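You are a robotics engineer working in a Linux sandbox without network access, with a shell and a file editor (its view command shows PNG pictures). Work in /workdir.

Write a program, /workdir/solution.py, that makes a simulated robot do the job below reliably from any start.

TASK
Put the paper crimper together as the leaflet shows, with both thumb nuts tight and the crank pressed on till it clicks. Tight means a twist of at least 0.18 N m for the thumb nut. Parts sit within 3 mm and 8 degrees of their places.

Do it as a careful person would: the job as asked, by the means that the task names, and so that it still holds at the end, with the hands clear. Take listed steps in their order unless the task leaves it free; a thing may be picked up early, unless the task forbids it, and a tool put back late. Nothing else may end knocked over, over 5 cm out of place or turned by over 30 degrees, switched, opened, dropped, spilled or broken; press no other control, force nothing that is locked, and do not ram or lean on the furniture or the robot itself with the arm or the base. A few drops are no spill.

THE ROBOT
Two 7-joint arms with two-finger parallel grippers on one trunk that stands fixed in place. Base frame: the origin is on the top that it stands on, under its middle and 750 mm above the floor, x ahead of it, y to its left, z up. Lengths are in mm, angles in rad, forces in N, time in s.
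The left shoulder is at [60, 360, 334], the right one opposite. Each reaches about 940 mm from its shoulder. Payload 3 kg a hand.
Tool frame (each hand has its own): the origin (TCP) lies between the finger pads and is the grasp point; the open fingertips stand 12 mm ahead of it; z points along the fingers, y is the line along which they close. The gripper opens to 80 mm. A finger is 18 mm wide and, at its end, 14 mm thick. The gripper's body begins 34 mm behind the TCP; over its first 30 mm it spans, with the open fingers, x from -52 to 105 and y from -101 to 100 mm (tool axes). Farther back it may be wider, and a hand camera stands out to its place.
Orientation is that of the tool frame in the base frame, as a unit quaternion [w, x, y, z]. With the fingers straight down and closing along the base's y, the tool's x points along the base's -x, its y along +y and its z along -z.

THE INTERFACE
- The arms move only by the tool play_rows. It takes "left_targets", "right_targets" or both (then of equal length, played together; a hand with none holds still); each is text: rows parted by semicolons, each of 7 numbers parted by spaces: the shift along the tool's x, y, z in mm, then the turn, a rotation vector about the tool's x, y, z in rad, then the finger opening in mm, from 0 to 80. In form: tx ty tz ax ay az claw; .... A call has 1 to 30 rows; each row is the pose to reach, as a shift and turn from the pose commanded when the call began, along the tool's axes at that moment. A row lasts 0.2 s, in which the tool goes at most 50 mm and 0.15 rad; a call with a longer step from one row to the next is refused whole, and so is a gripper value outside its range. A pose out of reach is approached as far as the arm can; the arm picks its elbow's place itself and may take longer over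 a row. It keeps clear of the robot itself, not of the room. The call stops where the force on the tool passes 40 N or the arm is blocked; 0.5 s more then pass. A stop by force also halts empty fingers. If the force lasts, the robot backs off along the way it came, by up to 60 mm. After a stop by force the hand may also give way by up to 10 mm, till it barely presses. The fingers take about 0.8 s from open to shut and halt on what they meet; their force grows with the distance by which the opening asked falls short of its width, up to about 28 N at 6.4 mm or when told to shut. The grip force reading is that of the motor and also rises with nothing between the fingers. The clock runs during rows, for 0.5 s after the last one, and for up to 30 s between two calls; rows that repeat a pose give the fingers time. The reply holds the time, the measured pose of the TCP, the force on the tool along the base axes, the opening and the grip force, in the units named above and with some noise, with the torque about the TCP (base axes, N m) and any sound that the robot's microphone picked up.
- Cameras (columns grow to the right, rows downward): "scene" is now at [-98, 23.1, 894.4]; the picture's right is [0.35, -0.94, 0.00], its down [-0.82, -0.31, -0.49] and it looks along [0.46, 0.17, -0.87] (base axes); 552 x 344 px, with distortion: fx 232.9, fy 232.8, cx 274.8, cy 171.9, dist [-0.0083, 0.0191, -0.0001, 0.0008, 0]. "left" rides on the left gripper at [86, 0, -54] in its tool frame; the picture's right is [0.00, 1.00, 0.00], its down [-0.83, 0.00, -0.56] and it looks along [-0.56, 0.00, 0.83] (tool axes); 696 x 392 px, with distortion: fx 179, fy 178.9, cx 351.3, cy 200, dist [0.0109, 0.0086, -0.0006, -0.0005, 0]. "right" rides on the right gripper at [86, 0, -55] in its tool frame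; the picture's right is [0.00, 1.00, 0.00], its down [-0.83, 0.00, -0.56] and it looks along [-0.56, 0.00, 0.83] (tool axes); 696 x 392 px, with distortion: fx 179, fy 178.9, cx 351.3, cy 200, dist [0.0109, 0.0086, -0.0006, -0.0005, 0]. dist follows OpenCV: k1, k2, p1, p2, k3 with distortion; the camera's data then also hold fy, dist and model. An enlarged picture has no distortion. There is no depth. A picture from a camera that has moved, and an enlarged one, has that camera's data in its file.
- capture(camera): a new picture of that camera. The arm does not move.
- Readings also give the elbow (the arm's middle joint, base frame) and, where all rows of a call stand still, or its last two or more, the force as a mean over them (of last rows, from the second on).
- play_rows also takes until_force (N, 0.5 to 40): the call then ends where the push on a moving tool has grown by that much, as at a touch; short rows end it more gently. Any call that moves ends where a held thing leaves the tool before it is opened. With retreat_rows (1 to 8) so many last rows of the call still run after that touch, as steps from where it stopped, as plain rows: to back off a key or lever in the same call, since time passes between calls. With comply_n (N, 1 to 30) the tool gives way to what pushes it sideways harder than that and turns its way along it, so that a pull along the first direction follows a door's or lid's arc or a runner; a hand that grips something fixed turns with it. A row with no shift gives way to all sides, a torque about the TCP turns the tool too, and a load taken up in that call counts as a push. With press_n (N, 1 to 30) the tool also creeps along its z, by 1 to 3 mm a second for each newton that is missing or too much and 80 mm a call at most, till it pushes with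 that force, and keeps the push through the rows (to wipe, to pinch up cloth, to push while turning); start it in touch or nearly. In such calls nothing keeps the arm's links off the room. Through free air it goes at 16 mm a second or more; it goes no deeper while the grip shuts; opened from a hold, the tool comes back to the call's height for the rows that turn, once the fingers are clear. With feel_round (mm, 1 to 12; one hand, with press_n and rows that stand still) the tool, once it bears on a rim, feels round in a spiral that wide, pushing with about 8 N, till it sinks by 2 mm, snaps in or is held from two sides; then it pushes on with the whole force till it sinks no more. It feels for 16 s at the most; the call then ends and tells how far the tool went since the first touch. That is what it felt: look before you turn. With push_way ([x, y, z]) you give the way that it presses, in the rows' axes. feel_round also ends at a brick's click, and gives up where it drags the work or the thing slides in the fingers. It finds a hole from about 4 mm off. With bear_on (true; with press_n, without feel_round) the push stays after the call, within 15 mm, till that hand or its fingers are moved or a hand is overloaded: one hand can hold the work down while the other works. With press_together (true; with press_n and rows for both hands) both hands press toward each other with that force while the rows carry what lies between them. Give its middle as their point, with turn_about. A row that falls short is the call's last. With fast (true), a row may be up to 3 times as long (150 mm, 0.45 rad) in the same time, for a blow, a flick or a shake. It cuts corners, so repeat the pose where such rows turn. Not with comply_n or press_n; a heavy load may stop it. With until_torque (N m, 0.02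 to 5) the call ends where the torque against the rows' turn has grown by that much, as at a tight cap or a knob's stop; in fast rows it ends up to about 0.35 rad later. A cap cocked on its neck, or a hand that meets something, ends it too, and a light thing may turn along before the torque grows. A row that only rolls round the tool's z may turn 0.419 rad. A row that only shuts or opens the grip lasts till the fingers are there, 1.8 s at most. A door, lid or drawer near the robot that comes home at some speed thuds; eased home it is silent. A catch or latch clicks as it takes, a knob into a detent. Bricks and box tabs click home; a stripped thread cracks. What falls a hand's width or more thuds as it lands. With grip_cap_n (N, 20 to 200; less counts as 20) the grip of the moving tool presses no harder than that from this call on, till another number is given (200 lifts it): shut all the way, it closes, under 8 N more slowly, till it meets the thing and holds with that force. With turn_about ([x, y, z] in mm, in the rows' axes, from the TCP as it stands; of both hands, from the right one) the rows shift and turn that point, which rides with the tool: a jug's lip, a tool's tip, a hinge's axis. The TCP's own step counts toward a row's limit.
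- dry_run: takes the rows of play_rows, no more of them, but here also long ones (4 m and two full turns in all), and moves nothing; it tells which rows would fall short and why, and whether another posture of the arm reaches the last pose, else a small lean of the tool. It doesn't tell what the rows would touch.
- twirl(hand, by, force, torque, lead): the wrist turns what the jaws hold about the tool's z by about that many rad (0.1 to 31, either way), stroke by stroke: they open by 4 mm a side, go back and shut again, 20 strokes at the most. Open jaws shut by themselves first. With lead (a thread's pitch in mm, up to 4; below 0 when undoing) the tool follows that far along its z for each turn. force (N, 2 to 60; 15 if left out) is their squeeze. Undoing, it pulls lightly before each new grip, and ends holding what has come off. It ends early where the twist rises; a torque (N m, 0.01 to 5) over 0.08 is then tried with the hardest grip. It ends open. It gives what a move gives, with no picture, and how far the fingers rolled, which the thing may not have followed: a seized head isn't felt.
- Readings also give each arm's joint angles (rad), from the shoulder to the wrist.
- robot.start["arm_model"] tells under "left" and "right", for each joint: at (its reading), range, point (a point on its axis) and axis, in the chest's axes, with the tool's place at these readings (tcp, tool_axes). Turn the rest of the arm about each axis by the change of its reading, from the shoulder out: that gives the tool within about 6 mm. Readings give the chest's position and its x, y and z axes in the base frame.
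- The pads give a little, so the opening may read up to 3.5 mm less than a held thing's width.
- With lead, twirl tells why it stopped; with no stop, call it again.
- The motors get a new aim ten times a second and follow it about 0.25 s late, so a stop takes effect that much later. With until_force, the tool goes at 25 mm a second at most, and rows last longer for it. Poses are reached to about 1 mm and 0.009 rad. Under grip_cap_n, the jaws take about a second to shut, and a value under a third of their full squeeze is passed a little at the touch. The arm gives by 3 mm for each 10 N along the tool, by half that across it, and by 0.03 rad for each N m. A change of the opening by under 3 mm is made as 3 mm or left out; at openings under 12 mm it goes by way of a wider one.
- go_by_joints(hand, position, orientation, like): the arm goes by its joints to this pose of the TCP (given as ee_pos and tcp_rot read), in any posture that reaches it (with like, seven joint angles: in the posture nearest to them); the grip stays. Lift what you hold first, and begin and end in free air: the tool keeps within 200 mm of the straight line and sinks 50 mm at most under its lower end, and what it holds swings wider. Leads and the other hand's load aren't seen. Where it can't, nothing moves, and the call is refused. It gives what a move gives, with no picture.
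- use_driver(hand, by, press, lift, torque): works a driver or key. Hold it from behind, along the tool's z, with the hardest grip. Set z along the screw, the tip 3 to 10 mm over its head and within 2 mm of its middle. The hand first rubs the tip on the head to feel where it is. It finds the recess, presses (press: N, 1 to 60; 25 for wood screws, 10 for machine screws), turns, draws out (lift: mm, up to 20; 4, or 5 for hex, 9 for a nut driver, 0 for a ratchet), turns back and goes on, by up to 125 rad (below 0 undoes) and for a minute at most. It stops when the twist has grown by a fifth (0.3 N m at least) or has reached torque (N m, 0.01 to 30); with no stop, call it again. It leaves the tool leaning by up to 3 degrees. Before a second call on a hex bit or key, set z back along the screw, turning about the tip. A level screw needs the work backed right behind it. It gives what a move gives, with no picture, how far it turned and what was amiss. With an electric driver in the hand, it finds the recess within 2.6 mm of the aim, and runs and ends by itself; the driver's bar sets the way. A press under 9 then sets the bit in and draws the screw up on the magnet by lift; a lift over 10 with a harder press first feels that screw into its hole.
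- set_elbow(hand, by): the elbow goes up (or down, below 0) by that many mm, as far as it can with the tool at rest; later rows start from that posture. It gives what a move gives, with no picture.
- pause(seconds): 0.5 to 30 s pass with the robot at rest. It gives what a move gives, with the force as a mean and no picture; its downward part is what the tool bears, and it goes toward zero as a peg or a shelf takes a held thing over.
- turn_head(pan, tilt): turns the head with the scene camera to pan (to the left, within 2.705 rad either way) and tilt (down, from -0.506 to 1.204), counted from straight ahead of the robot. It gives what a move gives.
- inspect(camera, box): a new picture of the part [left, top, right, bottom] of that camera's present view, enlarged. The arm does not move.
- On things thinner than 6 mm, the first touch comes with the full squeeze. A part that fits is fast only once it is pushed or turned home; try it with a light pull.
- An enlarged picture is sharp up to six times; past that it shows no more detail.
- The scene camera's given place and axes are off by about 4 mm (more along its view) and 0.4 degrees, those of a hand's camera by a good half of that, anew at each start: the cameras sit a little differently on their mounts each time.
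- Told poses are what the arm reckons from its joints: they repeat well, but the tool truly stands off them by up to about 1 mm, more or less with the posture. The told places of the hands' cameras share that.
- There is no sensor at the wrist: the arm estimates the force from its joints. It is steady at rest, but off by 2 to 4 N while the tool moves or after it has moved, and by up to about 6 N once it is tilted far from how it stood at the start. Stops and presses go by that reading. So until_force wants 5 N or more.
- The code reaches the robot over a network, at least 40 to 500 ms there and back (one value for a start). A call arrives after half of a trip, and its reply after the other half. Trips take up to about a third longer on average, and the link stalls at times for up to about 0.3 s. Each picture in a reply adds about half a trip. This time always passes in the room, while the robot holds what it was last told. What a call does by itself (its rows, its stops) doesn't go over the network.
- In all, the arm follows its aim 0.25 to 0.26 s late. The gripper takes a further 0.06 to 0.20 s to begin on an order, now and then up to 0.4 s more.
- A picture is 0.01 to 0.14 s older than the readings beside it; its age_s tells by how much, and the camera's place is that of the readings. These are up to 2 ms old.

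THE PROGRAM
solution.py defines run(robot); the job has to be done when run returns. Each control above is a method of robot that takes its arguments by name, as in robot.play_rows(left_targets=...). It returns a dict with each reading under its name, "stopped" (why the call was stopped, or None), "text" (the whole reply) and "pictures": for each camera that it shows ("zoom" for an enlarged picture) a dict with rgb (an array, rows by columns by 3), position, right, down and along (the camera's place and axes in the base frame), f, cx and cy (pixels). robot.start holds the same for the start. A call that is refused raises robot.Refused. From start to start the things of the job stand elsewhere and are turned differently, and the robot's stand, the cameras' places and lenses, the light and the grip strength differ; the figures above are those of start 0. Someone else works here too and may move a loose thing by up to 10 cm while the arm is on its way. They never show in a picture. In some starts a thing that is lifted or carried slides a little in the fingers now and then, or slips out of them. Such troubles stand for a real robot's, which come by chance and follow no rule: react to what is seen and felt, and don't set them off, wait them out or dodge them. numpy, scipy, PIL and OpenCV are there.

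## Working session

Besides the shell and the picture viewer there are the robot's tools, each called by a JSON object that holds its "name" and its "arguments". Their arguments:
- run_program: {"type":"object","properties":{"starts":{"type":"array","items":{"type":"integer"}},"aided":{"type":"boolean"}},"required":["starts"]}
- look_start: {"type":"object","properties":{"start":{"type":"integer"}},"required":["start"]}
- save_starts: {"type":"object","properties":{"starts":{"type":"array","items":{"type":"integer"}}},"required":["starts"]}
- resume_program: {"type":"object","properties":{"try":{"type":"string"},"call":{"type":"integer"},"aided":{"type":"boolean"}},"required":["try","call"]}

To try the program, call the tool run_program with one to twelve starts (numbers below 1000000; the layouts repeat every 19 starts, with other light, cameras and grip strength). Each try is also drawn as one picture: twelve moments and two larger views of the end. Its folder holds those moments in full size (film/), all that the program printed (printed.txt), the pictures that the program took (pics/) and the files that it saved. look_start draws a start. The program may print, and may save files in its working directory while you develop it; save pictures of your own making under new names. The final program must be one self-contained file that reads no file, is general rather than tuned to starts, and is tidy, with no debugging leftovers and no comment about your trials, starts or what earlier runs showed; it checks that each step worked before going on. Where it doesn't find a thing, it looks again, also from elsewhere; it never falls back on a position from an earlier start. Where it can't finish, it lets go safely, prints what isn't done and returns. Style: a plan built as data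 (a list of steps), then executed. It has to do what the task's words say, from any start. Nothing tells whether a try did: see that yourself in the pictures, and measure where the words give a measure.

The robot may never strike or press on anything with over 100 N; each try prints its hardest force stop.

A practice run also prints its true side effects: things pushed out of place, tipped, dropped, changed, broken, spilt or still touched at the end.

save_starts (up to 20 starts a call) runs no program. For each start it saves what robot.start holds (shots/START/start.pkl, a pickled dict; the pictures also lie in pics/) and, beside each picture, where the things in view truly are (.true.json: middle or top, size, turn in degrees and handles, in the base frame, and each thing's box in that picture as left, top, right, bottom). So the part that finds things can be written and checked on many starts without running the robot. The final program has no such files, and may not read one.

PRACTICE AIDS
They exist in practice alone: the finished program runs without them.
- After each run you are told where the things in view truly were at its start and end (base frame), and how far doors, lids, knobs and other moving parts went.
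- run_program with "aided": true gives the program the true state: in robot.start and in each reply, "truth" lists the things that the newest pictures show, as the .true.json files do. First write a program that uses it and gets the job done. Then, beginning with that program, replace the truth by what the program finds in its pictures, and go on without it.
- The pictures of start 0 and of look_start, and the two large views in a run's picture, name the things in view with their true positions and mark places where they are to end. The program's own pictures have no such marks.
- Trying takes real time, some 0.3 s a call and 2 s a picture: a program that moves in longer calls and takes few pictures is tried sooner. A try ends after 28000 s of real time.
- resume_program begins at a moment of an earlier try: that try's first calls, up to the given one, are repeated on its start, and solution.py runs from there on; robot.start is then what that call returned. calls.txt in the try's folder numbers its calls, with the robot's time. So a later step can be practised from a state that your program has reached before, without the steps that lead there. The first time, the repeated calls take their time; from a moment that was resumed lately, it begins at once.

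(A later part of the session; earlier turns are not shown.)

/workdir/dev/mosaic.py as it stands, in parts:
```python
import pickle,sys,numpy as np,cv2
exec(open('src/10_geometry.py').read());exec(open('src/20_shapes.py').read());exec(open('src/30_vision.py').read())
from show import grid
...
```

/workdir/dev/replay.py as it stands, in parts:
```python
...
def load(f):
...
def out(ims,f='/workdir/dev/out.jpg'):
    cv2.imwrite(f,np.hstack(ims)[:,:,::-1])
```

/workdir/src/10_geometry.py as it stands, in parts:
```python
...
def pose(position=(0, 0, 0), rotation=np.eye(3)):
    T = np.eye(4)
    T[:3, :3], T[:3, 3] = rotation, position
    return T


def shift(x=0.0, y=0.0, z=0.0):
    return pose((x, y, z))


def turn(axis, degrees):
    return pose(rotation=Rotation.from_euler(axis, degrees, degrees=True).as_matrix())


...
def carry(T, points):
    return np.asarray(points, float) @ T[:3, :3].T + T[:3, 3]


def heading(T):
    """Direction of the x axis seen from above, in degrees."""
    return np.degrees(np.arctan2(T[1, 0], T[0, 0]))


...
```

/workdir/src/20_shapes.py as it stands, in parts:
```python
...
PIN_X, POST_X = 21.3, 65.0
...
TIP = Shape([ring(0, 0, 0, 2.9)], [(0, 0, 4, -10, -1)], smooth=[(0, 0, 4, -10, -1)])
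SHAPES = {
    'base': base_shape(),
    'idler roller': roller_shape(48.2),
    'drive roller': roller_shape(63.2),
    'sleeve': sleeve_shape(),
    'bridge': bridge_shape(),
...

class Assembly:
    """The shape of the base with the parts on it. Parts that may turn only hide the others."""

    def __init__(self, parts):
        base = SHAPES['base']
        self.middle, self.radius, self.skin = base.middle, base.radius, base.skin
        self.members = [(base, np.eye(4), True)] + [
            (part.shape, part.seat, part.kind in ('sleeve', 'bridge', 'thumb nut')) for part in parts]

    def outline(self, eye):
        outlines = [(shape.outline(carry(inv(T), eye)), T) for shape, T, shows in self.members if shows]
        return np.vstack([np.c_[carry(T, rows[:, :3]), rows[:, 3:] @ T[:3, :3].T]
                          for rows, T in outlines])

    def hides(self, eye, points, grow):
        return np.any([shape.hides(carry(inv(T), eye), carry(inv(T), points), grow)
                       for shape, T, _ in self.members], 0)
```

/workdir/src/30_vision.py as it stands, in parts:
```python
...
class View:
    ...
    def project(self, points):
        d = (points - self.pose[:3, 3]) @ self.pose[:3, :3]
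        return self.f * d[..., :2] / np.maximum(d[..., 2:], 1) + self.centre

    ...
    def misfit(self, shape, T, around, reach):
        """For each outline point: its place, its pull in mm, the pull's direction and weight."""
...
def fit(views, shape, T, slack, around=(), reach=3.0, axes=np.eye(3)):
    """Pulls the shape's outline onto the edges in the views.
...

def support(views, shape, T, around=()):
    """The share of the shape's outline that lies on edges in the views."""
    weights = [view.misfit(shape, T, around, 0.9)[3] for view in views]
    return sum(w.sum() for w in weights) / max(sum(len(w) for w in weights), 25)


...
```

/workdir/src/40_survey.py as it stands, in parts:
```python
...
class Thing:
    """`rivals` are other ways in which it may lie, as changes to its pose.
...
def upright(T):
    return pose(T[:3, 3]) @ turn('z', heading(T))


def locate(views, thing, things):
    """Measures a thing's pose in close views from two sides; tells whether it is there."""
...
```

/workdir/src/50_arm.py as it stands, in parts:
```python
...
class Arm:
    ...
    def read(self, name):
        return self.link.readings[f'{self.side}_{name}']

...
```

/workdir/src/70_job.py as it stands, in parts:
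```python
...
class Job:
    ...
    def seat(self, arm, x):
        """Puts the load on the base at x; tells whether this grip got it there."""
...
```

```bash
cd /workdir && cat dev/trace.py dev/replay.py dev/env.py dev/fake.py dev/t13.py dev/t12.py dev/t8.py dev/all8.sh dev/build.sh dev/tr.sh dev/calls.sh
```

```text
# ======== development trace ========
import pickle, time, traceback
np.set_printoptions(precision=2, suppress=True, linewidth=220)
RESUME = None
STOP_AFTER = None
_T = dict(n=0, pic=0, clock=0, truth=[], log=open('trace.txt', 'w'), views=[])
def _log(*a): print(*a, file=_T['log'], flush=True)
def _show(T): return '%s lean %.1f yaw %.1f' % (T[:3, 3], lean(T), heading(T))
_TN = {'base': 'crimper base', 'leaflet': 'crimper leaflet', 'bridge': 'bridge plate', 'sleeve': 'spacer sleeve'}
def _true(th):
    c = [t for t in _T['truth'] if t['name'] == _TN.get(th.kind, th.kind)]
    if not c: return ''
    t = min(c, key=lambda t: norm(th.middle - t['centre']))
    return 'mid %s TRUE %s yaw %s tilt %s' % (th.middle.round(1), t['centre'], t.get('yaw'), t.get('tilt'))
_call = Link.call
def _traced(self, control, **kw):
    args = {k: (('%d rows ..' % (v.count(';') + 1)) + ' '.join('%g' % round(float(x), 2) for x in v.split(';')[-1].split()) if isinstance(v, str) and k.endswith('targets') else np.round(v, 2).tolist() if isinstance(v, list) else v) for k, v in kw.items() if k not in ('orientation', 'box')}
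    try: r = _call(self, control, **kw)
    except Setback as e:
        _log('   refused' if control == 'go_by_joints' else '   REFUSED', control, args, str(e)[:200]); _T['n'] += 0; raise
    _T['n'] += 1
    if r.get('truth'): _T['truth'] = r['truth']
    if control == 'inspect': _T['last'] = r['pictures']['zoom']; return r
    side = kw.get('hand') or ('left' if 'left_targets' in kw else 'right' if 'right_targets' in kw else _T.get('side', 'left')); _T['side'] = side
    notes = [x[:260] for x in r['text'].split('\n') if not x.startswith(('left_', 'right_', 'chest', 'clock', 'head', 'left joints', 'right joints', 'stops so far'))]
    if 'left_ee_pos' in r:
        _T['clock'] = r['clock']
        _log('   %d t%.0f %s' % (_T['n'], r['clock'], control[:4]), ' '.join('%s=%s' % (k[:7], v) for k, v in args.items() if k != 'hand'), '->', side[0], r[side + '_ee_pos'], 'F', r[side + '_ft_force'], 'Tz', r[side + '_torque'][2], 'w', r[side + '_width'], notes or '')
    else: _log('   %d %s' % (_T['n'], control), [n[:200] for n in notes] if control == 'dry_run' and 'short' in r['text'] else '')
    return r
Link.call = _traced
def _save(name, views, items, around=()):
    _T['pic'] += 1; ims = []
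    for v in views:
        img = v.rgb.copy()
        for (shape, T), col in zip(items, [(0, 255, 0), (0, 255, 255), (255, 0, 255), (255, 255, 0)] * 9):
            for u in v.seen(shape, T, around)[1]: cv2.circle(img, tuple(int(round(x * 16)) for x in u), 12, col, -1, cv2.LINE_AA, 4)
        ims.append(cv2.resize(img, views[0].rgb.shape[1::-1]))
    img = np.hstack(ims) if len(ims) < 4 else np.vstack([np.hstack(ims[:3]), np.hstack(ims[3:6])])
    f = 'o%03d_%s' % (_T['pic'], name.replace(' ', '_')); cv2.imwrite(f + '.jpg', img[:, :, ::-1], [1, 85])
    return f
def _keep(f, views, **more):
    pickle.dump(dict(views=[dict(png=cv2.imencode('.jpg', v.rgb, [1, 97])[1], pose=v.pose, told=v.told, f=v.f, centre=v.centre, screens=[(next((k for k, s in SHAPES.items() if s is sh), None) or -2 * sh.boxes[1][3], T) for sh, T in v.screens]) for v in views], **more), open(f + '.pkl', 'wb'))
_locate = locate
def locate(views, thing, things):
    if len(views) == 1 and thing.kind == 'base' and not _T['job'].mounted: return _locate(views, thing, things)
    before = thing.pose; rivals = thing.rivals; t0 = time.process_time(); ok = _locate(views, thing, things); around = thing.neighbours(things)
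    f = _save(thing.kind, views, [tuple(thing)], around); _keep(f, views, kind=thing.kind, before=before, rivals=rivals, after=thing.pose, around=[(t.kind, t.pose) for t in around], mounted=[(t.kind, t.seat) for t in _T['job'].mounted])
    b = _T['job'].base
    _log(' LOCATE', f, ok, _show(thing.pose), 'moved', (thing.pose - before)[:3, 3], 'sup %.2f' % support(views, *thing, around), _true(thing), 'onbase %s' % _show(inv(b.pose) @ thing.pose) if b and thing.kind != 'base' and norm(thing.middle - b.middle) < 110 and thing.pose[2, 3] > 14 else '', '%.1fs' % (time.process_time() - t0))
    return ok
_hold = Job.measure_hold
def _mh(self, arm):
    H = arm.hold; look = arm.look; got = []
    arm.look = lambda *a: got.append(look(*a)) or got[-1]
    try: _hold(self, arm)
    finally:
        del arm.look
        if got:
            f = _save('held', got, [tuple(arm.load)]); _keep(f, got, kind=arm.load.kind, before=arm.tool @ H, after=arm.load.pose, tool=arm.tool)
            m = arm.load.shape.middle
            _log(' HOLD', f, 'shift', carry(arm.hold, m) - carry(H, m), 'turn', np.degrees(untwist(arm.hold @ inv(H))[3:]), 'sup %.2f' % support(got, *arm.load), _show(arm.load.pose), _true(arm.load))
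Job.measure_hold = _mh
_fm = fit_mount
def fit_mount(views, T, pad_view, pads):
    e, T = _fm(views, T, pad_view, pads)
    f = _save('mount', views, [(SHAPES['base'], T)]); _keep(f, views + [pad_view])
    _log(' MOUNT', f, untwist(e)[:3], np.degrees(untwist(e)[3:]), _show(T), 'sup %.2f pads %.2f' % (support(views, BASE_CIRCLES, T), support([pad_view], *pads)))
    return e, T
_tip = Job.tip_offset
def _to(self, views, x, top):
    o = _tip(self, views, x, top); _log(' TIP', o); return o
Job.tip_offset = _to
_stock = Job.take_stock
def _ts(self, views, former):
    _stock(self, views, former); f = _save('survey', views, [tuple(t) for t in self.things]); _keep(f, views)
    _log(' STOCK', f, 'missing', self.missing())
    for t in self.things: _log('     ', t.kind, _show(t.pose), _true(t))
Job.take_stock = _ts
_choose = Job.choose_grasp
def _cg(self, thing, x):
    t0 = time.process_time(); g = _choose(self, thing, x)
    _log(' GRASP', thing.kind, g and (g.arm.side, 'grip', [i for i, h in enumerate(PARTS[thing.kind].grips) if h is g.grip], 'w', g.grip.width, 'cant', g.grip.cant, 'cost %.1f' % g.cost, 'direct', bool(g.direct), str(g.tool[:3, 3]), str(g.tool[:3, 2])), '%.1fs' % (time.process_time() - t0))
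    return g
Job.choose_grasp = _cg
def _state(job):
    th = lambda t: (t.kind, t.pose, t.rivals, t.seat, t.placed)
    return dict(start=_T['start'], n=_T['n'], base=job.base and th(job.base), loose=[th(t) for t in job.loose], mounted=[th(t) for t in job.mounted], scene=job.scene.offset,
                arms={s: (a.camera.offset, a.camera.mount_error, a.aim, a.opening) for s, a in job.arms.items()})
class _Shell:
    def __init__(s, robot, start): s._r, s.start = robot, start
    def __getattr__(s, k): return getattr(s._r, k)
_persist = Job.persist
def _p(self, name, action, arguments):
    k = [p[0] for p in PLAN].index(name)
    if k < _T.get('first', 0): return True
    _log('STEP', k, name, 'call', _T['n'], 't', _T['clock']); pickle.dump(dict(_state(self), step=k), open('state_%02d.pkl' % k, 'wb'))
    ok = _persist(self, name, action, arguments)
    if STOP_AFTER == k: raise SystemExit
    return ok
Job.persist = _p
MAX_SURVEYS = 3
_sv = Job.survey
def _survey(self):
    _T['surveys'] = _T.get('surveys', 0) + 1
    if _T['surveys'] > MAX_SURVEYS: raise SystemExit
    _sv(self)
Job.survey = _survey
_sinit = Setback.__init__
def _si(self, *a):
    if 'go_by_joints was' not in a[0]: _log(' SETBACK', *a)
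    Exception.__init__(self, *a)
Setback.__init__ = _si
_init = Job.__init__
def _i(self, robot):
    _T['job'] = self
    if not RESUME: _T['start'] = robot.start; return _init(self, robot)
    st = pickle.load(open(RESUME, 'rb')); _T['start'] = st['start']; _init(self, _Shell(robot, st['start'])); self.link.readings = robot.start
    def th(d):
        t = Thing(d[0], d[1]); t.rivals, t.seat = d[2:4]; t.placed = d[4] if len(d) > 4 else t.seat is not None; return t
    self.base = st['base'] and th(st['base']); self.loose = [th(d) for d in st['loose']]; self.mounted = [th(d) for d in st['mounted']]; self.scene.offset = st['scene']
    for s, a in self.arms.items(): a.camera.offset, a.camera.mount_error, a.aim, a.opening = st['arms'][s]
    if 'left_ee_pos' not in robot.start: self.link.readings = robot.pause(seconds=0.5); st['n'] += 1
    _T['n'], _T['first'] = st['n'], st['step']
Job.__init__ = _i
_run = run
def run(robot):
    try: _run(robot)
    except SystemExit: pass
    except Exception: _log(traceback.format_exc()); print(traceback.format_exc()[-700:])
    _log('END', _T['n'], _T['clock']); print('end at', _T['clock'])
exec(open('/workdir/dev/env.py').read())
def load(f):
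    d=pickle.load(open(f,'rb')); vs=[]
    for v in d['views']:
        rgb=cv2.imdecode(v['png'],1); T=v['told']
        w=View(dict(rgb=rgb,position=T[:3,3],right=T[:3,0],down=T[:3,1],along=T[:3,2],f=v['f'],cx=v['centre'][0],cy=v['centre'][1]))
        w.pose=v['pose']; w.screens=[(SHAPES[k] if isinstance(k,str) else finger_shape(round(k,1)),T) for k,T in v['screens']]
        vs.append(w)
    d['views']=vs
    if 'around' in d: d['around']=[Thing(k,T) for k,T in d['around']]
    return d
def out(ims,f='/workdir/dev/out.jpg'):
    cv2.imwrite(f,np.hstack(ims)[:,:,::-1])
import pickle,sys,glob,time
sys.path.insert(0,"/workdir/dev")
for f in sorted(glob.glob('/workdir/src/[1-7]*.py')): exec(open(f).read())
from show import grid
np.set_printoptions(precision=2,suppress=True,linewidth=200)
def show(T): return '%s lean %.2f yaw %.2f'%(T[:3,3],lean(T),heading(T))
def draw(view,items,around=()):
    img=view.rgb.copy()
    for (shape,T),col in zip(items,[(0,255,0),(0,255,255),(255,0,255),(255,255,0)]*9):
        for u in view.seen(shape,T,around)[1]: cv2.circle(img,tuple(int(round(v*16)) for v in u),14,col,-1,cv2.LINE_AA,4)
    return img
exec(open('dev/env.py').read())
FOUND=pickle.load(open('dev/found.pkl','rb')); D=pickle.load(open('dev/survey.pkl','rb'))
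TN={'base':'crimper base','leaflet':'crimper leaflet','bridge':'bridge plate','sleeve':'spacer sleeve'}
class Fake:
    class Refused(Exception): pass
    def __init__(s,n): s.start=pickle.load(open(f'shots/{n}/start.pkl','rb'))
def setq(job,side,q): job.link.readings[side+'_joint angles']=list(q)
def make(n):
    job=Job(Fake(n))
    for k,T,r in FOUND[n]:
        th=Thing(k,T)
        if k=='base': job.base=th; continue
        if k in PARTS:
            t=min([t for t in D[n]['truth'] if t['name']==TN.get(k,k)],key=lambda t:norm(th.middle[:2]-t['centre'][:2]))
            if t['tilt']<2 or k=='bridge':
                th.pose=pose([*t['centre'][:2],t['foot_top_z'][0]])@turn('z',heading(T))
            else:
                z=T[:3,2].copy(); az=np.degrees(np.arctan2(z[1],z[0])); R=turn('z',az)@turn('y',t['tilt'])
                if k not in('sleeve','thumb nut'): R=R@turn('z',heading(inv(R)@T))
                th.pose=pose(t['centre']-carry(R,th.shape.middle))@R
                p=th.skin; th.pose=shift(z=-(p[:,2]-floor_height([Thing(a,b) for a,b,_ in FOUND[n]],p)).min())@th.pose
        job.loose.append(th)
    setq(job,'left',PARKED); setq(job,'right',folded(-.6))
    return job
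def fromstate(run,k):
    st=pickle.load(open('runs/%s/state_%02d.pkl'%(run,k),'rb'))
    F=Fake.__new__(Fake); F.start=st['start']; job=Job(F)
    def th(d):
        t=Thing(d[0],d[1]); t.rivals,t.seat=d[2:4]; return t
    job.base=th(st['base']); job.loose=[th(d) for d in st['loose']]; job.mounted=[th(d) for d in st['mounted']]
    setq(job,'left',PARKED); setq(job,'right',folded(-.6))
    return job
exec(open('/workdir/dev/replay.py').read())
NOM={'idler roller':16.1,'drive roller':16.1,'sleeve':15.5,'bridge':54.5}
import re
for run in ('029_start0','029_start1','029_start2'):
    tr=open('runs/%s/trace.txt'%run).read()
    for f in sorted(glob.glob('runs/%s/o*_base.pkl'%run))[-16::2]+sorted(glob.glob('runs/%s/o*_base.pkl'%run))[-1:]:
        d=load(f); vs=d['views']; B=d['before']; mem=[]; rest=[]
        for t in d['around']:
            s=inv(B)@t.pose
            if abs(s[1,3])<6 and abs(s[0,3])<70 and s[2,3]>12:
                x=min((-POST_X,-PIN_X,0,PIN_X,POST_X),key=lambda x:abs(x-s[0,3])); t.seat=shift(x,0,NOM.get(t.kind,s[2,3]))@turn('z',heading(s) if t.kind!='bridge' else 0); mem.append(t)
            else: rest.append(t)
        w=Thing('base',upright(shift(z=-B[2,3])@B),Assembly(mem)); t0=time.time(); ok=locate(vs,w,rest); t0=time.time()-t0
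        tips=[]
        for x,top in ((-POST_X,75),(POST_X,75),(PIN_X,79.3)):
            e=w.pose@shift(x,0,top); T=fit(vs,TIP,e,[1,1,.5,.01,.01,.01],reach=1.5); s=support(vs,TIP,T); tips.append(str((T-e)[:3,3].round(1)) if s>.5 else '-')
        m=re.search(f.split('/')[-1][:-4]+r'.*TRUE (\[.*?\]) yaw (\S+)',tr)
        print(f[9:-9],ok,len(mem),'old',d['after'][:3,3].round(1),'new',w.pose[:3,3].round(1),'%.1f sup %.2f %.1fs'%(heading(w.pose),support(vs,*w,rest),t0),m.group(1)[:-7],*tips)
exec(open('dev/fake.py').read())
for n in range(19):
    job=make(n); out=[]
    for side,other in (('right','left'),('left','right')):
        setq(job,other,PARKED); setq(job,side,folded(-.6)); A=job.arms[side]; room=job.room(A); W=[folded(-.6)]
        for th in job.loose+[job.base]:
            if th.kind in PARTS or th.kind=='base':
                w=way_to_look(room,th.middle,())
                if w.cost<3: W.append(w.posture)
        t=time.time(); r=[room.route(a,b,70) for a in (W[0],W[-1]) for b in W if a is not b]
        out.append(''.join('X' if v is None else str(len(v)) for v in r)+' %.2fs'%((time.time()-t)/len(r)))
    print(n,out)
exec(open('dev/fake.py').read())
def desc(g,kind):
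    H=inv(g.grip.tool); p=-np.degrees(np.arctan2(-H[0,2],-H[2,2])); s=g.arm.side[0]
    if g.grip.spare>4: s+=' FLAT%d'%g.grip.width
    elif abs(p)>1: s+=' p%.0f'%p
    if kind=='crank' and g.grip.tool[0,3]>30: s+=' knob'
    if g.grip.cant: s+=' c%d'%g.grip.cant
    return s+(' k%.1f'%g.way.cost if g.way.cost>.8 else '')
class Stop(Exception): pass
for n in map(int,sys.argv[1:]):
    job=make(n); out='%d'%n; t0=time.time()
    for name,act,*a in PLAN:
        if act is Job.mount:
            kind,x=a; th=min((t for t in job.loose if t.kind==kind),key=lambda t:lean(t.pose)>20); out+='|'+kind[:3]
            for rep in range(3):
                g=job.choose_grasp(th,x); rel=None
                if g is None: out+=' NONE'; break
                arm=g.arm; room=job.room(arm,but=th); setq(job,arm.side,g.way.posture); setq(job,job.other(arm).side,PARKED); out+=' '+desc(g,kind)
                look=way_to_look(job.room(arm),th.middle,())
                if look.cost>1.5: out+=' LOOK%.1f'%look.cost
                if g.direct:
                    w2,rel=way_to_seat(room,kind,inv(g.grip.tool),g.grip.width,job.seats(kind,x))
                    out+=(' s%.1f'%w2.cost if w2.cost>1.3 else '')+(' d%.0f'%(rel[2,3]-PARTS[kind].seat) if rel[2,3]-PARTS[kind].seat>1 else ''); break
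                job.loose.remove(th); arm.load=th; arm.hold=inv(g.grip.tool); arm.taken_from=g.place; job.link.readings[arm.side+'_width']=g.grip.width
                job.rise=lambda a:None
                def tr(arm,way): raise Stop(way)
                job.travel=tr; t1=time.time()
                try: job.set_aside(arm,x)
                except Stop as e: w=e.args[0]
                arm.load=None; job.loose.append(th)
                if w is NO_WAY: out+=' NOREST'; break
                th.pose=shift(z=-CARRY_HEIGHT)@w.goal@arm.hold; out+=' ->%s(%.0fs)'%(th.middle[:2].round(),time.time()-t1)
            if rel is None: rel=job.seats(kind,x)[0]
            job.loose.remove(th); th.seat=inv(job.base.pose)@rel; th.seat[2,3]=62.5 if kind=='thumb nut' else PARTS[kind].seat; job.mounted.append(th); job.place_base(job.base.pose)
    print(out.replace('|idl r|','|').replace('|dri r|','|').replace('|sle l|','|').replace('|thu l|','|').replace('|bri r|','|'),'%.0fs'%(time.time()-t0),flush=True)
export OMP_NUM_THREADS=1 OPENBLAS_NUM_THREADS=1; (timeout 550 python3 dev/t8.py 0 1 2 3 4 5 6 7 8 9 > /tmp/a.txt 2>&1 &  timeout 550 python3 dev/t8.py 10 11 12 13 14 15 16 17 18 > /tmp/b.txt 2>&1; wait); cat /tmp/a.txt /tmp/b.txt
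#!/bin/sh
# build.sh final | build.sh [resume-state] [stop-after-step]
cd /workdir
cat src/*.py > solution.py
[ "$1" = final ] && exit 0
cat dev/trace.py >> solution.py
[ -n "$1" ] && [ "$1" != - ] && sed -i "s#^RESUME = None#RESUME = '/workdir/$1'#" solution.py
[ -n "$2" ] && sed -i "s#^STOP_AFTER = None#STOP_AFTER = $2#" solution.py
python3 -m py_compile solution.py && wc -l solution.py
#!/bin/sh
# tr.sh run [from-step] : digest without the calls
awk -v s="${2:-0}" '/^STEP/{on=($2>=s)} on' /workdir/runs/$1/trace.txt | grep -E '^(STEP| SETBACK| MOUNT| TIP| GRASP| HOLD| LOCATE|END|   REFUSED|Traceback|  File|[A-Za-z]*Error)|stopped|Stopped|out of reach' | cut -c1-${3:-230}
#!/bin/sh
# calls.sh run step : the calls of one step, shortened
awk -v s="$2" '/^STEP/{on=($2==s)} on' /workdir/runs/$1/trace.txt | sed -E 's/(left_ta|right_t)=//; s/ rows \.\./r /; s/like=\[[^]]*\] positio=\[[^]]*\]//; s/-> [lr] //; s/ +/ /g; s/ play//; s/ mid \[[^]]*\]//; s/-0 /0 /g' | cut -c1-${3:-200}
```

```bash
cd /workdir && cat > dev/t14.py <<'EOF'
exec(open('/workdir/dev/replay.py').read())
NOM={'idler roller':16.1,'drive roller':16.1,'sleeve':15.5,'bridge':54.5}
def prep(f):
    d=load(f); vs=d['views']; B=d['before']; mem=[]; rest=[]
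    for t in d['around']:
        s=inv(B)@t.pose
        if abs(s[1,3])<6 and abs(s[0,3])<70 and s[2,3]>12:
            x=min((-POST_X,-PIN_X,0,PIN_X,POST_X),key=lambda x:abs(x-s[0,3])); t.seat=shift(x,0,NOM.get(t.kind,s[2,3]))@turn('z',heading(s) if t.kind!='bridge' else 0); mem.append(t)
        else: rest.append(t)
    w=Thing('base',upright(shift(z=-B[2,3])@B),Assembly(mem))
    return vs,w,mem,rest
def draww(view,shape,T,around):
    img=view.rgb.copy()
    p,pull,ways,wt=view.misfit(shape,T,around,0.9)
    for u,w in zip(view.project(p),wt): cv2.circle(img,tuple(int(round(v*16)) for v in u),18,(0,255,0) if w>.5 else (255,0,0),-1,cv2.LINE_AA,4)
    return img
if __name__=='__main__':
    rows=[]
    for f in sys.argv[1:]:
        vs,w,mem,rest=prep(f); ok=locate(vs,w,rest); print(f,ok,[(m.kind,m.seat[:3,3].round(1)) for m in mem],support(vs,*w,rest))
        rows.append(np.hstack([draww(v,*w,rest) for v in vs]))
    cv2.imwrite('dev/out.jpg',np.vstack(rows)[:,:,::-1],[1,92])
EOF
ls runs/029_start0/o*_base.pkl | tail -12; python3 dev/t14.py runs/029_start0/o046_base.pkl $(ls runs/029_start1/o*_base.pkl | tail -1) $(ls runs/029_start2/o*_base.pkl | tail -8 | head -1)
```

```text
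runs/029_start0/o036_base.pkl
runs/029_start0/o040_base.pkl
runs/029_start0/o042_base.pkl
runs/029_start0/o044_base.pkl
runs/029_start0/o046_base.pkl
runs/029_start0/o049_base.pkl
runs/029_start0/o051_base.pkl
runs/029_start0/o053_base.pkl
runs/029_start0/o055_base.pkl
runs/029_start0/o058_base.pkl
runs/029_start0/o060_base.pkl
runs/029_start0/o062_base.pkl
runs/029_start0/o046_base.pkl False [('idler roller', array([-21.3,   0. ,  16.1])), ('drive roller', array([21.3,  0. , 16.1])), ('sleeve', array([-65. ,   0. ,  15.5])), ('sleeve', array([65. ,  0. , 15.5])), ('bridge', array([ 0. ,  0. , 54.5])), ('thumb nut', array([-65. ,   0. ,  69.8]))] 0.2935692562910403
runs/029_start1/o077_base.pkl True [('idler roller', array([-21.3,   0. ,  16.1])), ('drive roller', array([21.3,  0. , 16.1])), ('sleeve', array([-65. ,   0. ,  15.5])), ('sleeve', array([65. ,  0. , 15.5])), ('bridge', array([ 0. ,  0. , 54.5])), ('thumb nut', array([-65. ,   0. ,  62.1])), ('thumb nut', array([65. ,  0. , 62.8])), ('crank', array([21.3,  0. , 65.3]))] 0.5387356285996595
runs/029_start2/o049_base.pkl True [('idler roller', array([-21.3,   0. ,  16.1])), ('drive roller', array([21.3,  0. , 16.1])), ('sleeve', array([-65. ,   0. ,  15.5])), ('sleeve', array([65. ,  0. , 15.5])), ('bridge', array([ 0. ,  0. , 54.5])), ('thumb nut', array([-65. ,   0. ,  69.5]))] 0.44113123457659154
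```

View /workdir/dev/out.jpg

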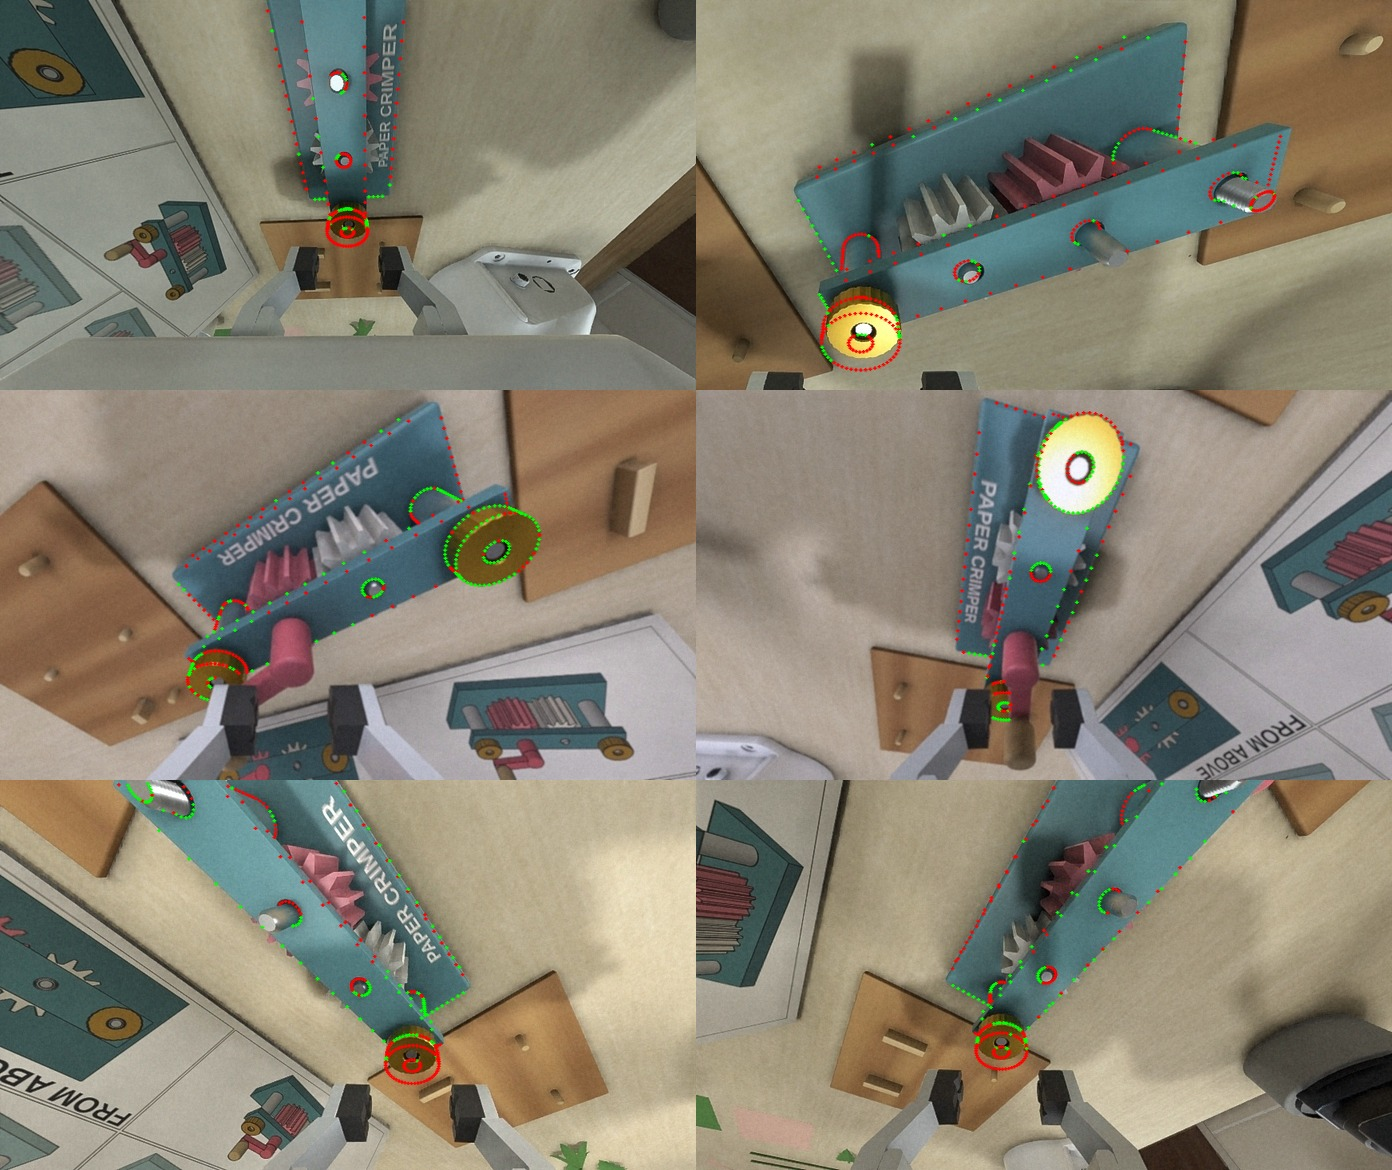

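```bash
cd /workdir && python3 - <<'EOF'
import re
p='src/20_shapes.py'; s=open(p).read()
s=s[:s.index('\n\n\nclass Assembly')].rstrip('\n')+'''


class Assembly:
    """The shape of the base with the parts on it. Loose and toothed parts only hide the others."""

    def __init__(self, parts):
        base = SHAPES['base']
        self.middle, self.radius, self.skin = base.middle, base.radius, base.skin
        self.members = [(base, np.eye(4))] + [(part.shape, part.seat) for part in parts]
        self.showing = self.members[:1] + [
            (part.shape, part.seat) for part in parts
            if part.placed and part.kind in ('sleeve', 'bridge', 'thumb nut')]

    def outline(self, eye):
        outlines = [(shape.outline(carry(inv(T), eye)), T) for shape, T in self.showing]
        return np.vstack([np.c_[carry(T, rows[:, :3]), rows[:, 3:] @ T[:3, :3].T]
                          for rows, T in outlines])

    def hides(self, eye, points, grow):
        return np.any([shape.hides(carry(inv(T), eye), carry(inv(T), points), grow)
                       for shape, T in self.members], 0)
'''
open(p,'w').write(s)
p='src/30_vision.py'; s=open(p).read()
s=s.replace('''def support(views, shape, T, around=()):
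    """The share of the shape's outline that lies on edges in the views."""
    weights = [view.misfit(shape, T, around, 0.9)[3] for view in views]
''','''def support(views, shape, T, around=()):
    """The share of the shape's outline that lies on edges in the views."""
    reach = 1.8 if isinstance(shape, Assembly) else 0.9
    weights = [view.misfit(shape, T, around, reach)[3] for view in views]
''')
open(p,'w').write(s)
EOF
cat > dev/t13.py <<'EOF'
exec(open('/workdir/dev/replay.py').read())
NOM={'idler roller':16.1,'drive roller':16.1,'sleeve':15.5,'bridge':54.5}
import re
rng=np.random.default_rng(0)
for run in sys.argv[1:]:
    tr=open('runs/%s/trace.txt'%run).read()
    for f in sorted(glob.glob('runs/%s/o*_base.pkl'%run))[::2]:
        d=load(f); vs=d['views']; B=d['before']; mem=[]; rest=[]
        for t in d['around']:
            s=inv(B)@t.pose
            if abs(s[1,3])<6 and abs(s[0,3])<70 and s[2,3]>12:
                x=min((-POST_X,-PIN_X,0,PIN_X,POST_X),key=lambda x:abs(x-s[0,3])); t.seat=shift(x,0,NOM.get(t.kind,s[2,3]))@turn('z',heading(s) if t.kind!='bridge' else 0); mem.append(t); t.placed=t.kind!='thumb nut' or s[2,3]<65
            else: rest.append(t)
        B=upright(shift(z=-B[2,3])@B)
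        w=Thing('base',B,Assembly(mem)); t0=time.time(); ok=locate(vs,w,rest); t0=time.time()-t0
        wrong=[]
        for k in range(3):
            a=rng.uniform(0,7); r=rng.uniform(22,70); T=fit(vs,w.shape,shift(r*np.cos(a),r*np.sin(a))@B,[6,6,.1,.03,.03,10],rest,5); wrong.append('%.2f'%support(vs,w.shape,T,rest))
        tips=[]
        for x,top in ((-POST_X,75),(POST_X,75),(PIN_X,79.3)):
            e=w.pose@shift(x,0,top); T=fit(vs,TIP,e,[1,1,.5,.01,.01,.01],reach=1.5); s=support(vs,TIP,T); tips.append(str((T-e)[:3,3].round(1)) if s>.5 else '-')
        m=re.search(f.split('/')[-1][:-4]+r'.*TRUE (\[.*?\]) yaw (\S+)',tr)
        print(f[9:-9],ok,len(mem),'d',(w.pose-d['after'])[:2,3].round(1),'err',(w.pose[:2,3]-eval(m.group(1))[:2]).round(1),'%.1f/%s sup %.2f %.1fs'%(heading(w.pose),m.group(2),support(vs,*w,rest),t0),*wrong,*tips)
EOF
export OMP_NUM_THREADS=1; python3 dev/t13.py 029_start0 029_start1 > /tmp/a.txt & python3 dev/t13.py 029_start2 029_start8 > /tmp/b.txt; wait; cat /tmp/a.txt /tmp/b.txt
```

```text
start0/o002 True 0 d [0.  0.2] err [-3.3  0.3] -89.2/-89.0 sup 0.69 0.1s 0.10 0.07 0.07 [-0.1 -1.3 -0.1] [ 0.1  1.6 -0.3] -
start0/o004 True 0 d [ 2.1 -1.6] err [1.8 0.2] -88.0/-89.0 sup 0.52 0.1s 0.13 0.12 0.20 - [ 0.8  0.8 -0.2] -
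start0/o007 False 0 d [-5.  -0.5] err [-3.6  1.9] -89.1/-89.0 sup 0.20 0.1s 0.13 0.16 0.10 - - [1.  0.8 0.2]
start0/o011 True 0 d [ 0. -0.] err [-1.2 -0.8] -89.5/-89.0 sup 0.81 0.1s 0.20 0.10 0.22 [-0.3  0.2  0.2] [0.1 0.2 0.3] -
start0/o017 True 1 d [-0. -0.] err [-0.7 -0.3] -89.5/-89.0 sup 0.81 0.1s 0.12 0.10 0.21 [0.1 0.1 0.1] [0.  0.2 0. ] -
start0/o024 True 2 d [ 0.1 -0.1] err [-0.5 -2. ] -89.4/-89.0 sup 0.73 0.1s 0.21 0.10 0.19 [ 0.  -0.1  0.1] [-0.   0.2  0.2] [-0.  -0.5  0.5]
start0/o029 True 3 d [-0.  -0.1] err [-0.7 -0.4] -89.2/-89.0 sup 0.66 0.1s 0.09 0.13 0.20 [0.2 0.1 0. ] [0.1 0.5 0.3] [0.1 0.1 0.6]
start0/o034 True 4 d [0.3 0.4] err [-0.3 -0.7] -89.4/-89.0 sup 0.73 0.1s 0.14 0.07 0.29 [0.  0.1 0.1] [ 0. -0.  0.] [ 0.4 -0.3  0.1]
start0/o040 True 5 d [-0.3 -0. ] err [-0.7 -1.7] -89.4/-89.0 sup 0.69 0.1s 0.15 0.10 0.15 [ 0.  -0.4  0.4] [-0.   0.2  0.1] [-0.  -0.4  0.6]
start0/o044 True 6 d [-0.1 -0.7] err [-0.2 -2.1] -89.4/-89.0 sup 0.69 0.1s 0.14 0.09 0.29 - [-0.1  0.5  0.5] [-0.1 -0.   0.6]
start0/o049 True 6 d [0.3 0.1] err [-0.7 -0.6] -89.4/-89.0 sup 0.67 0.1s 0.16 0.16 0.21 [ 0.2 -0.   0. ] - [0.3 0.6 0.2]
start0/o053 True 7 d [0.7 0.6] err [-0.8  0.5] -89.1/-89.0 sup 0.71 0.1s 0.18 0.20 0.24 [ 0.3 -0.1  0.1] - [0.6 0.1 0.3]
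start0/o058 True 7 d [-0.2  0.3] err [ 0.5 -1.3] -91.3/-91.0 sup 0.68 0.1s 0.05 0.15 0.08 - [-0.2  0.2  0.4] -
start0/o062 True 8 d [0.1 2. ] err [-0.6 -0.8] -91.0/-91.0 sup 0.76 0.1s 0.12 0.21 0.10 [-0.1 -0.   0. ] [0.1 0.2 0.2] -
start1/o002 True 0 d [-0.1  0.1] err [0.3 0.3] -84.0/-84.0 sup 0.71 0.0s 0.07 0.17 0.09 [ 0.9 -1.1  0.2] [ 0.2  0.4 -0.1] -
start1/o004 True 0 d [ 0.6 -0.3] err [-0.6 -0.8] -84.1/-84.0 sup 0.77 0.0s 0.14 0.11 0.13 [-0.1 -0.7 -0.1] [-0.4  0.4  0. ] -
start1/o007 True 0 d [-0.5 -1.4] err [ 0.7 -0.2] -84.7/-84.0 sup 0.61 0.0s 0.10 0.10 0.29 - [-0.2  0.7  0. ] -
start1/o012 True 0 d [-0. -0.] err [ 1.4 -1.4] -84.4/-84.0 sup 0.85 0.1s 0.09 0.16 0.05 [ 0.  -0.1  0. ] [-0.1  0.2  0.2] -
start1/o021 True 1 d [-0. -0.] err [ 1.4 -0.8] -84.5/-84.0 sup 0.83 0.1s 0.10 0.16 0.19 [-0.1 -0.1  0. ] [-0.   0.2  0.1] -
start1/o026 True 2 d [0. 0.] err [ 0.9 -2.1] -84.6/-84.0 sup 0.77 0.1s 0.18 0.18 0.12 [-0.  -0.3  0.1] [-0.  -0.   0.1] [-0.1 -0.2  0.5]
start1/o032 True 3 d [0.2 0. ] err [0.5 0.7] -84.6/-84.0 sup 0.73 0.1s 0.18 0.14 0.24 [ 0.  -0.1  0. ] [0.  0.2 0.2] [-0.  -0.3  0.5]
start1/o037 True 4 d [0.  0.4] err [ 1.4 -0.9] -84.7/-84.0 sup 0.73 0.1s 0.16 0.19 0.14 [-0.  -0.1 -0. ] [0. 0. 0.] [ 0.3 -0.2  0.1]
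start1/o043 True 5 d [-0.1  0.1] err [-0.5 -0.9] -84.8/-84.0 sup 0.67 0.1s 0.17 0.20 0.17 [-0.1 -0.5 -0. ] [0.2 0.2 0. ] [ 0.4 -0.5  0.1]
start1/o048 True 5 d [0. 0.] err [ 1.3 -1.2] -84.7/-84.0 sup 0.67 0.1s 0.11 0.11 0.15 [-0.6 -0.7  0.4] [-0.1  0.1  0. ] [-0.4 -0.3  0.5]
start1/o052 True 6 d [-0.1 -0.3] err [ 1.4 -2. ] -84.7/-84.0 sup 0.73 0.1s 0.09 0.12 0.08 - [-0.  -0.1  0. ] [-0.4 -0.2  0.5]
start1/o058 True 6 d [-0.4 -0.3] err [ 0.7 -0. ] -86.0/-86.0 sup 0.69 0.1s 0.11 0.17 0.16 - [0.  0.6 0.4] -
start1/o062 True 7 d [0.5 0.3] err [0.5 1. ] -86.1/-86.0 sup 0.71 0.1s 0.15 0.15 0.25 [0.1 0.1 0.1] - [0.4 0.7 0.2]
start1/o067 True 7 d [-0.4  0.3] err [ 0.8 -0. ] -87.2/-86.0 sup 0.65 0.1s 0.08 0.13 0.17 - [-0.1 -0.3  0.2] -
start1/o071 True 8 d [-0.1 -0.4] err [0.5 0.3] -86.9/-86.0 sup 0.74 0.1s 0.13 0.14 0.22 - - -
start1/o075 True 8 d [-0.  -0.3] err [0.5 0. ] -86.9/-86.0 sup 0.75 0.1s 0.15 0.16 0.15 [ 0.2 -0.2  0.1] - -
start2/o002 True 0 d [0.2 0. ] err [ 2.  -1.5] -89.9/-90.0 sup 0.86 0.0s 0.16 0.12 0.07 [0.2 0.3 0.1] [ 0.2 -0.2  0.1] -
start2/o004 True 0 d [-0.1 -0. ] err [-1.9  1. ] -89.8/-90.0 sup 0.83 0.0s 0.24 0.07 0.11 [-0.1  0.2  0.1] [-0.3 -0.5  0.2] -
start2/o007 True 0 d [0.  0.1] err [ 0.4 -0.9] -90.1/-90.0 sup 0.81 0.0s 0.13 0.16 0.10 [0.5 0.3 0.2] [0.3 0.1 0.1] -
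start2/o012 True 0 d [ 0. -0.] err [0.7 0.3] -90.1/-90.0 sup 0.86 0.1s 0.17 0.09 0.28 - [-0.   0.2  0.1] -
start2/o017 True 1 d [0.2 0. ] err [1.4 1.3] -90.7/-90.0 sup 0.76 0.1s 0.14 0.15 0.25 [0.4 0.4 0.2] [ 0.1 -0.3 -0. ] -
start2/o022 True 2 d [-0. -0.] err [ 0.9 -0.1] -90.3/-90.0 sup 0.75 0.1s 0.27 0.15 0.29 [-0.  -0.4  0.2] [ 0.   0.2 -0. ] [-0.   0.1  0.4]
start2/o027 True 3 d [-0.   1.6] err [0.7 1.7] -90.1/-90.0 sup 0.78 0.1s 0.10 0.19 0.21 [-0.2 -0.4  0.1] [ 0.1 -0.   0.1] [-0.1  0.2  0.4]
start2/o033 True 3 d [-0.  0.] err [0.5 1.2] -89.8/-90.0 sup 0.80 0.1s 0.23 0.10 0.40 [-0.1 -0.1 -0. ] [-0.1  0.2  0.1] [-0.   0.3  0.4]
start2/o038 True 4 d [0.2 0.2] err [1.  0.6] -90.7/-90.0 sup 0.74 0.1s 0.12 0.24 0.26 [ 0.1 -0.1  0. ] [-0.2 -0.  -0. ] -
start2/o043 True 5 d [-0.4  0.4] err [-0.1 -0. ] -90.1/-90.0 sup 0.73 0.1s 0.20 0.14 0.26 [ 0.3 -0.7 -0. ] [0.1 0.1 0.2] [ 0.4 -0.2  0.2]
start2/o047 True 6 d [-0.4 -0.4] err [ 0.3 -0.2] -90.2/-90.0 sup 0.73 0.1s 0.16 0.20 0.14 - [ 0.  -0.2  0.1] [0.  0.4 0.5]
start2/o052 True 6 d [-0.8 -0.1] err [0.8 1.2] -90.9/-91.0 sup 0.70 0.1s 0.15 0.20 0.18 [0.1 0.1 0.1] [0.1 0.3 0.3] [0.2 0.6 0.3]
start2/o056 True 7 d [0.1 0.1] err [0.1 1.1] -91.2/-91.0 sup 0.76 0.1s 0.17 0.25 0.26 [0.4 0.2 0.2] - [0.9 0.8 0.3]
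start2/o061 True 7 d [-0.3  1.1] err [0.4 1.9] -91.2/-92.0 sup 0.67 0.1s 0.24 0.28 0.12 [1.3 0.4 1.3] - [0.1 0.3 0.6]
start2/o065 True 8 d [-0.6  0.8] err [0.2 1. ] -91.7/-92.0 sup 0.72 0.1s 0.11 0.17 0.19 [ 0.3 -0.3  0.2] [0.2 0.2 0. ] -
start8/o002 True 0 d [ 0.2 -0.2] err [ 0.9 -0.6] -85.2/-85.0 sup 0.81 0.1s 0.07 0.11 0.10 [-0.3  0.1  0. ] [ 0.2 -0.8  0.3] -
start8/o004 True 0 d [0. 0.] err [-3.6  0.3] -85.4/-85.0 sup 0.85 0.0s 0.15 0.12 0.20 - [-0.3 -0.   0.1] -
start8/o007 True 0 d [1.5 0.8] err [-2.4 -2.4] -85.5/-85.0 sup 0.52 0.1s 0.12 0.21 0.04 - - -
```

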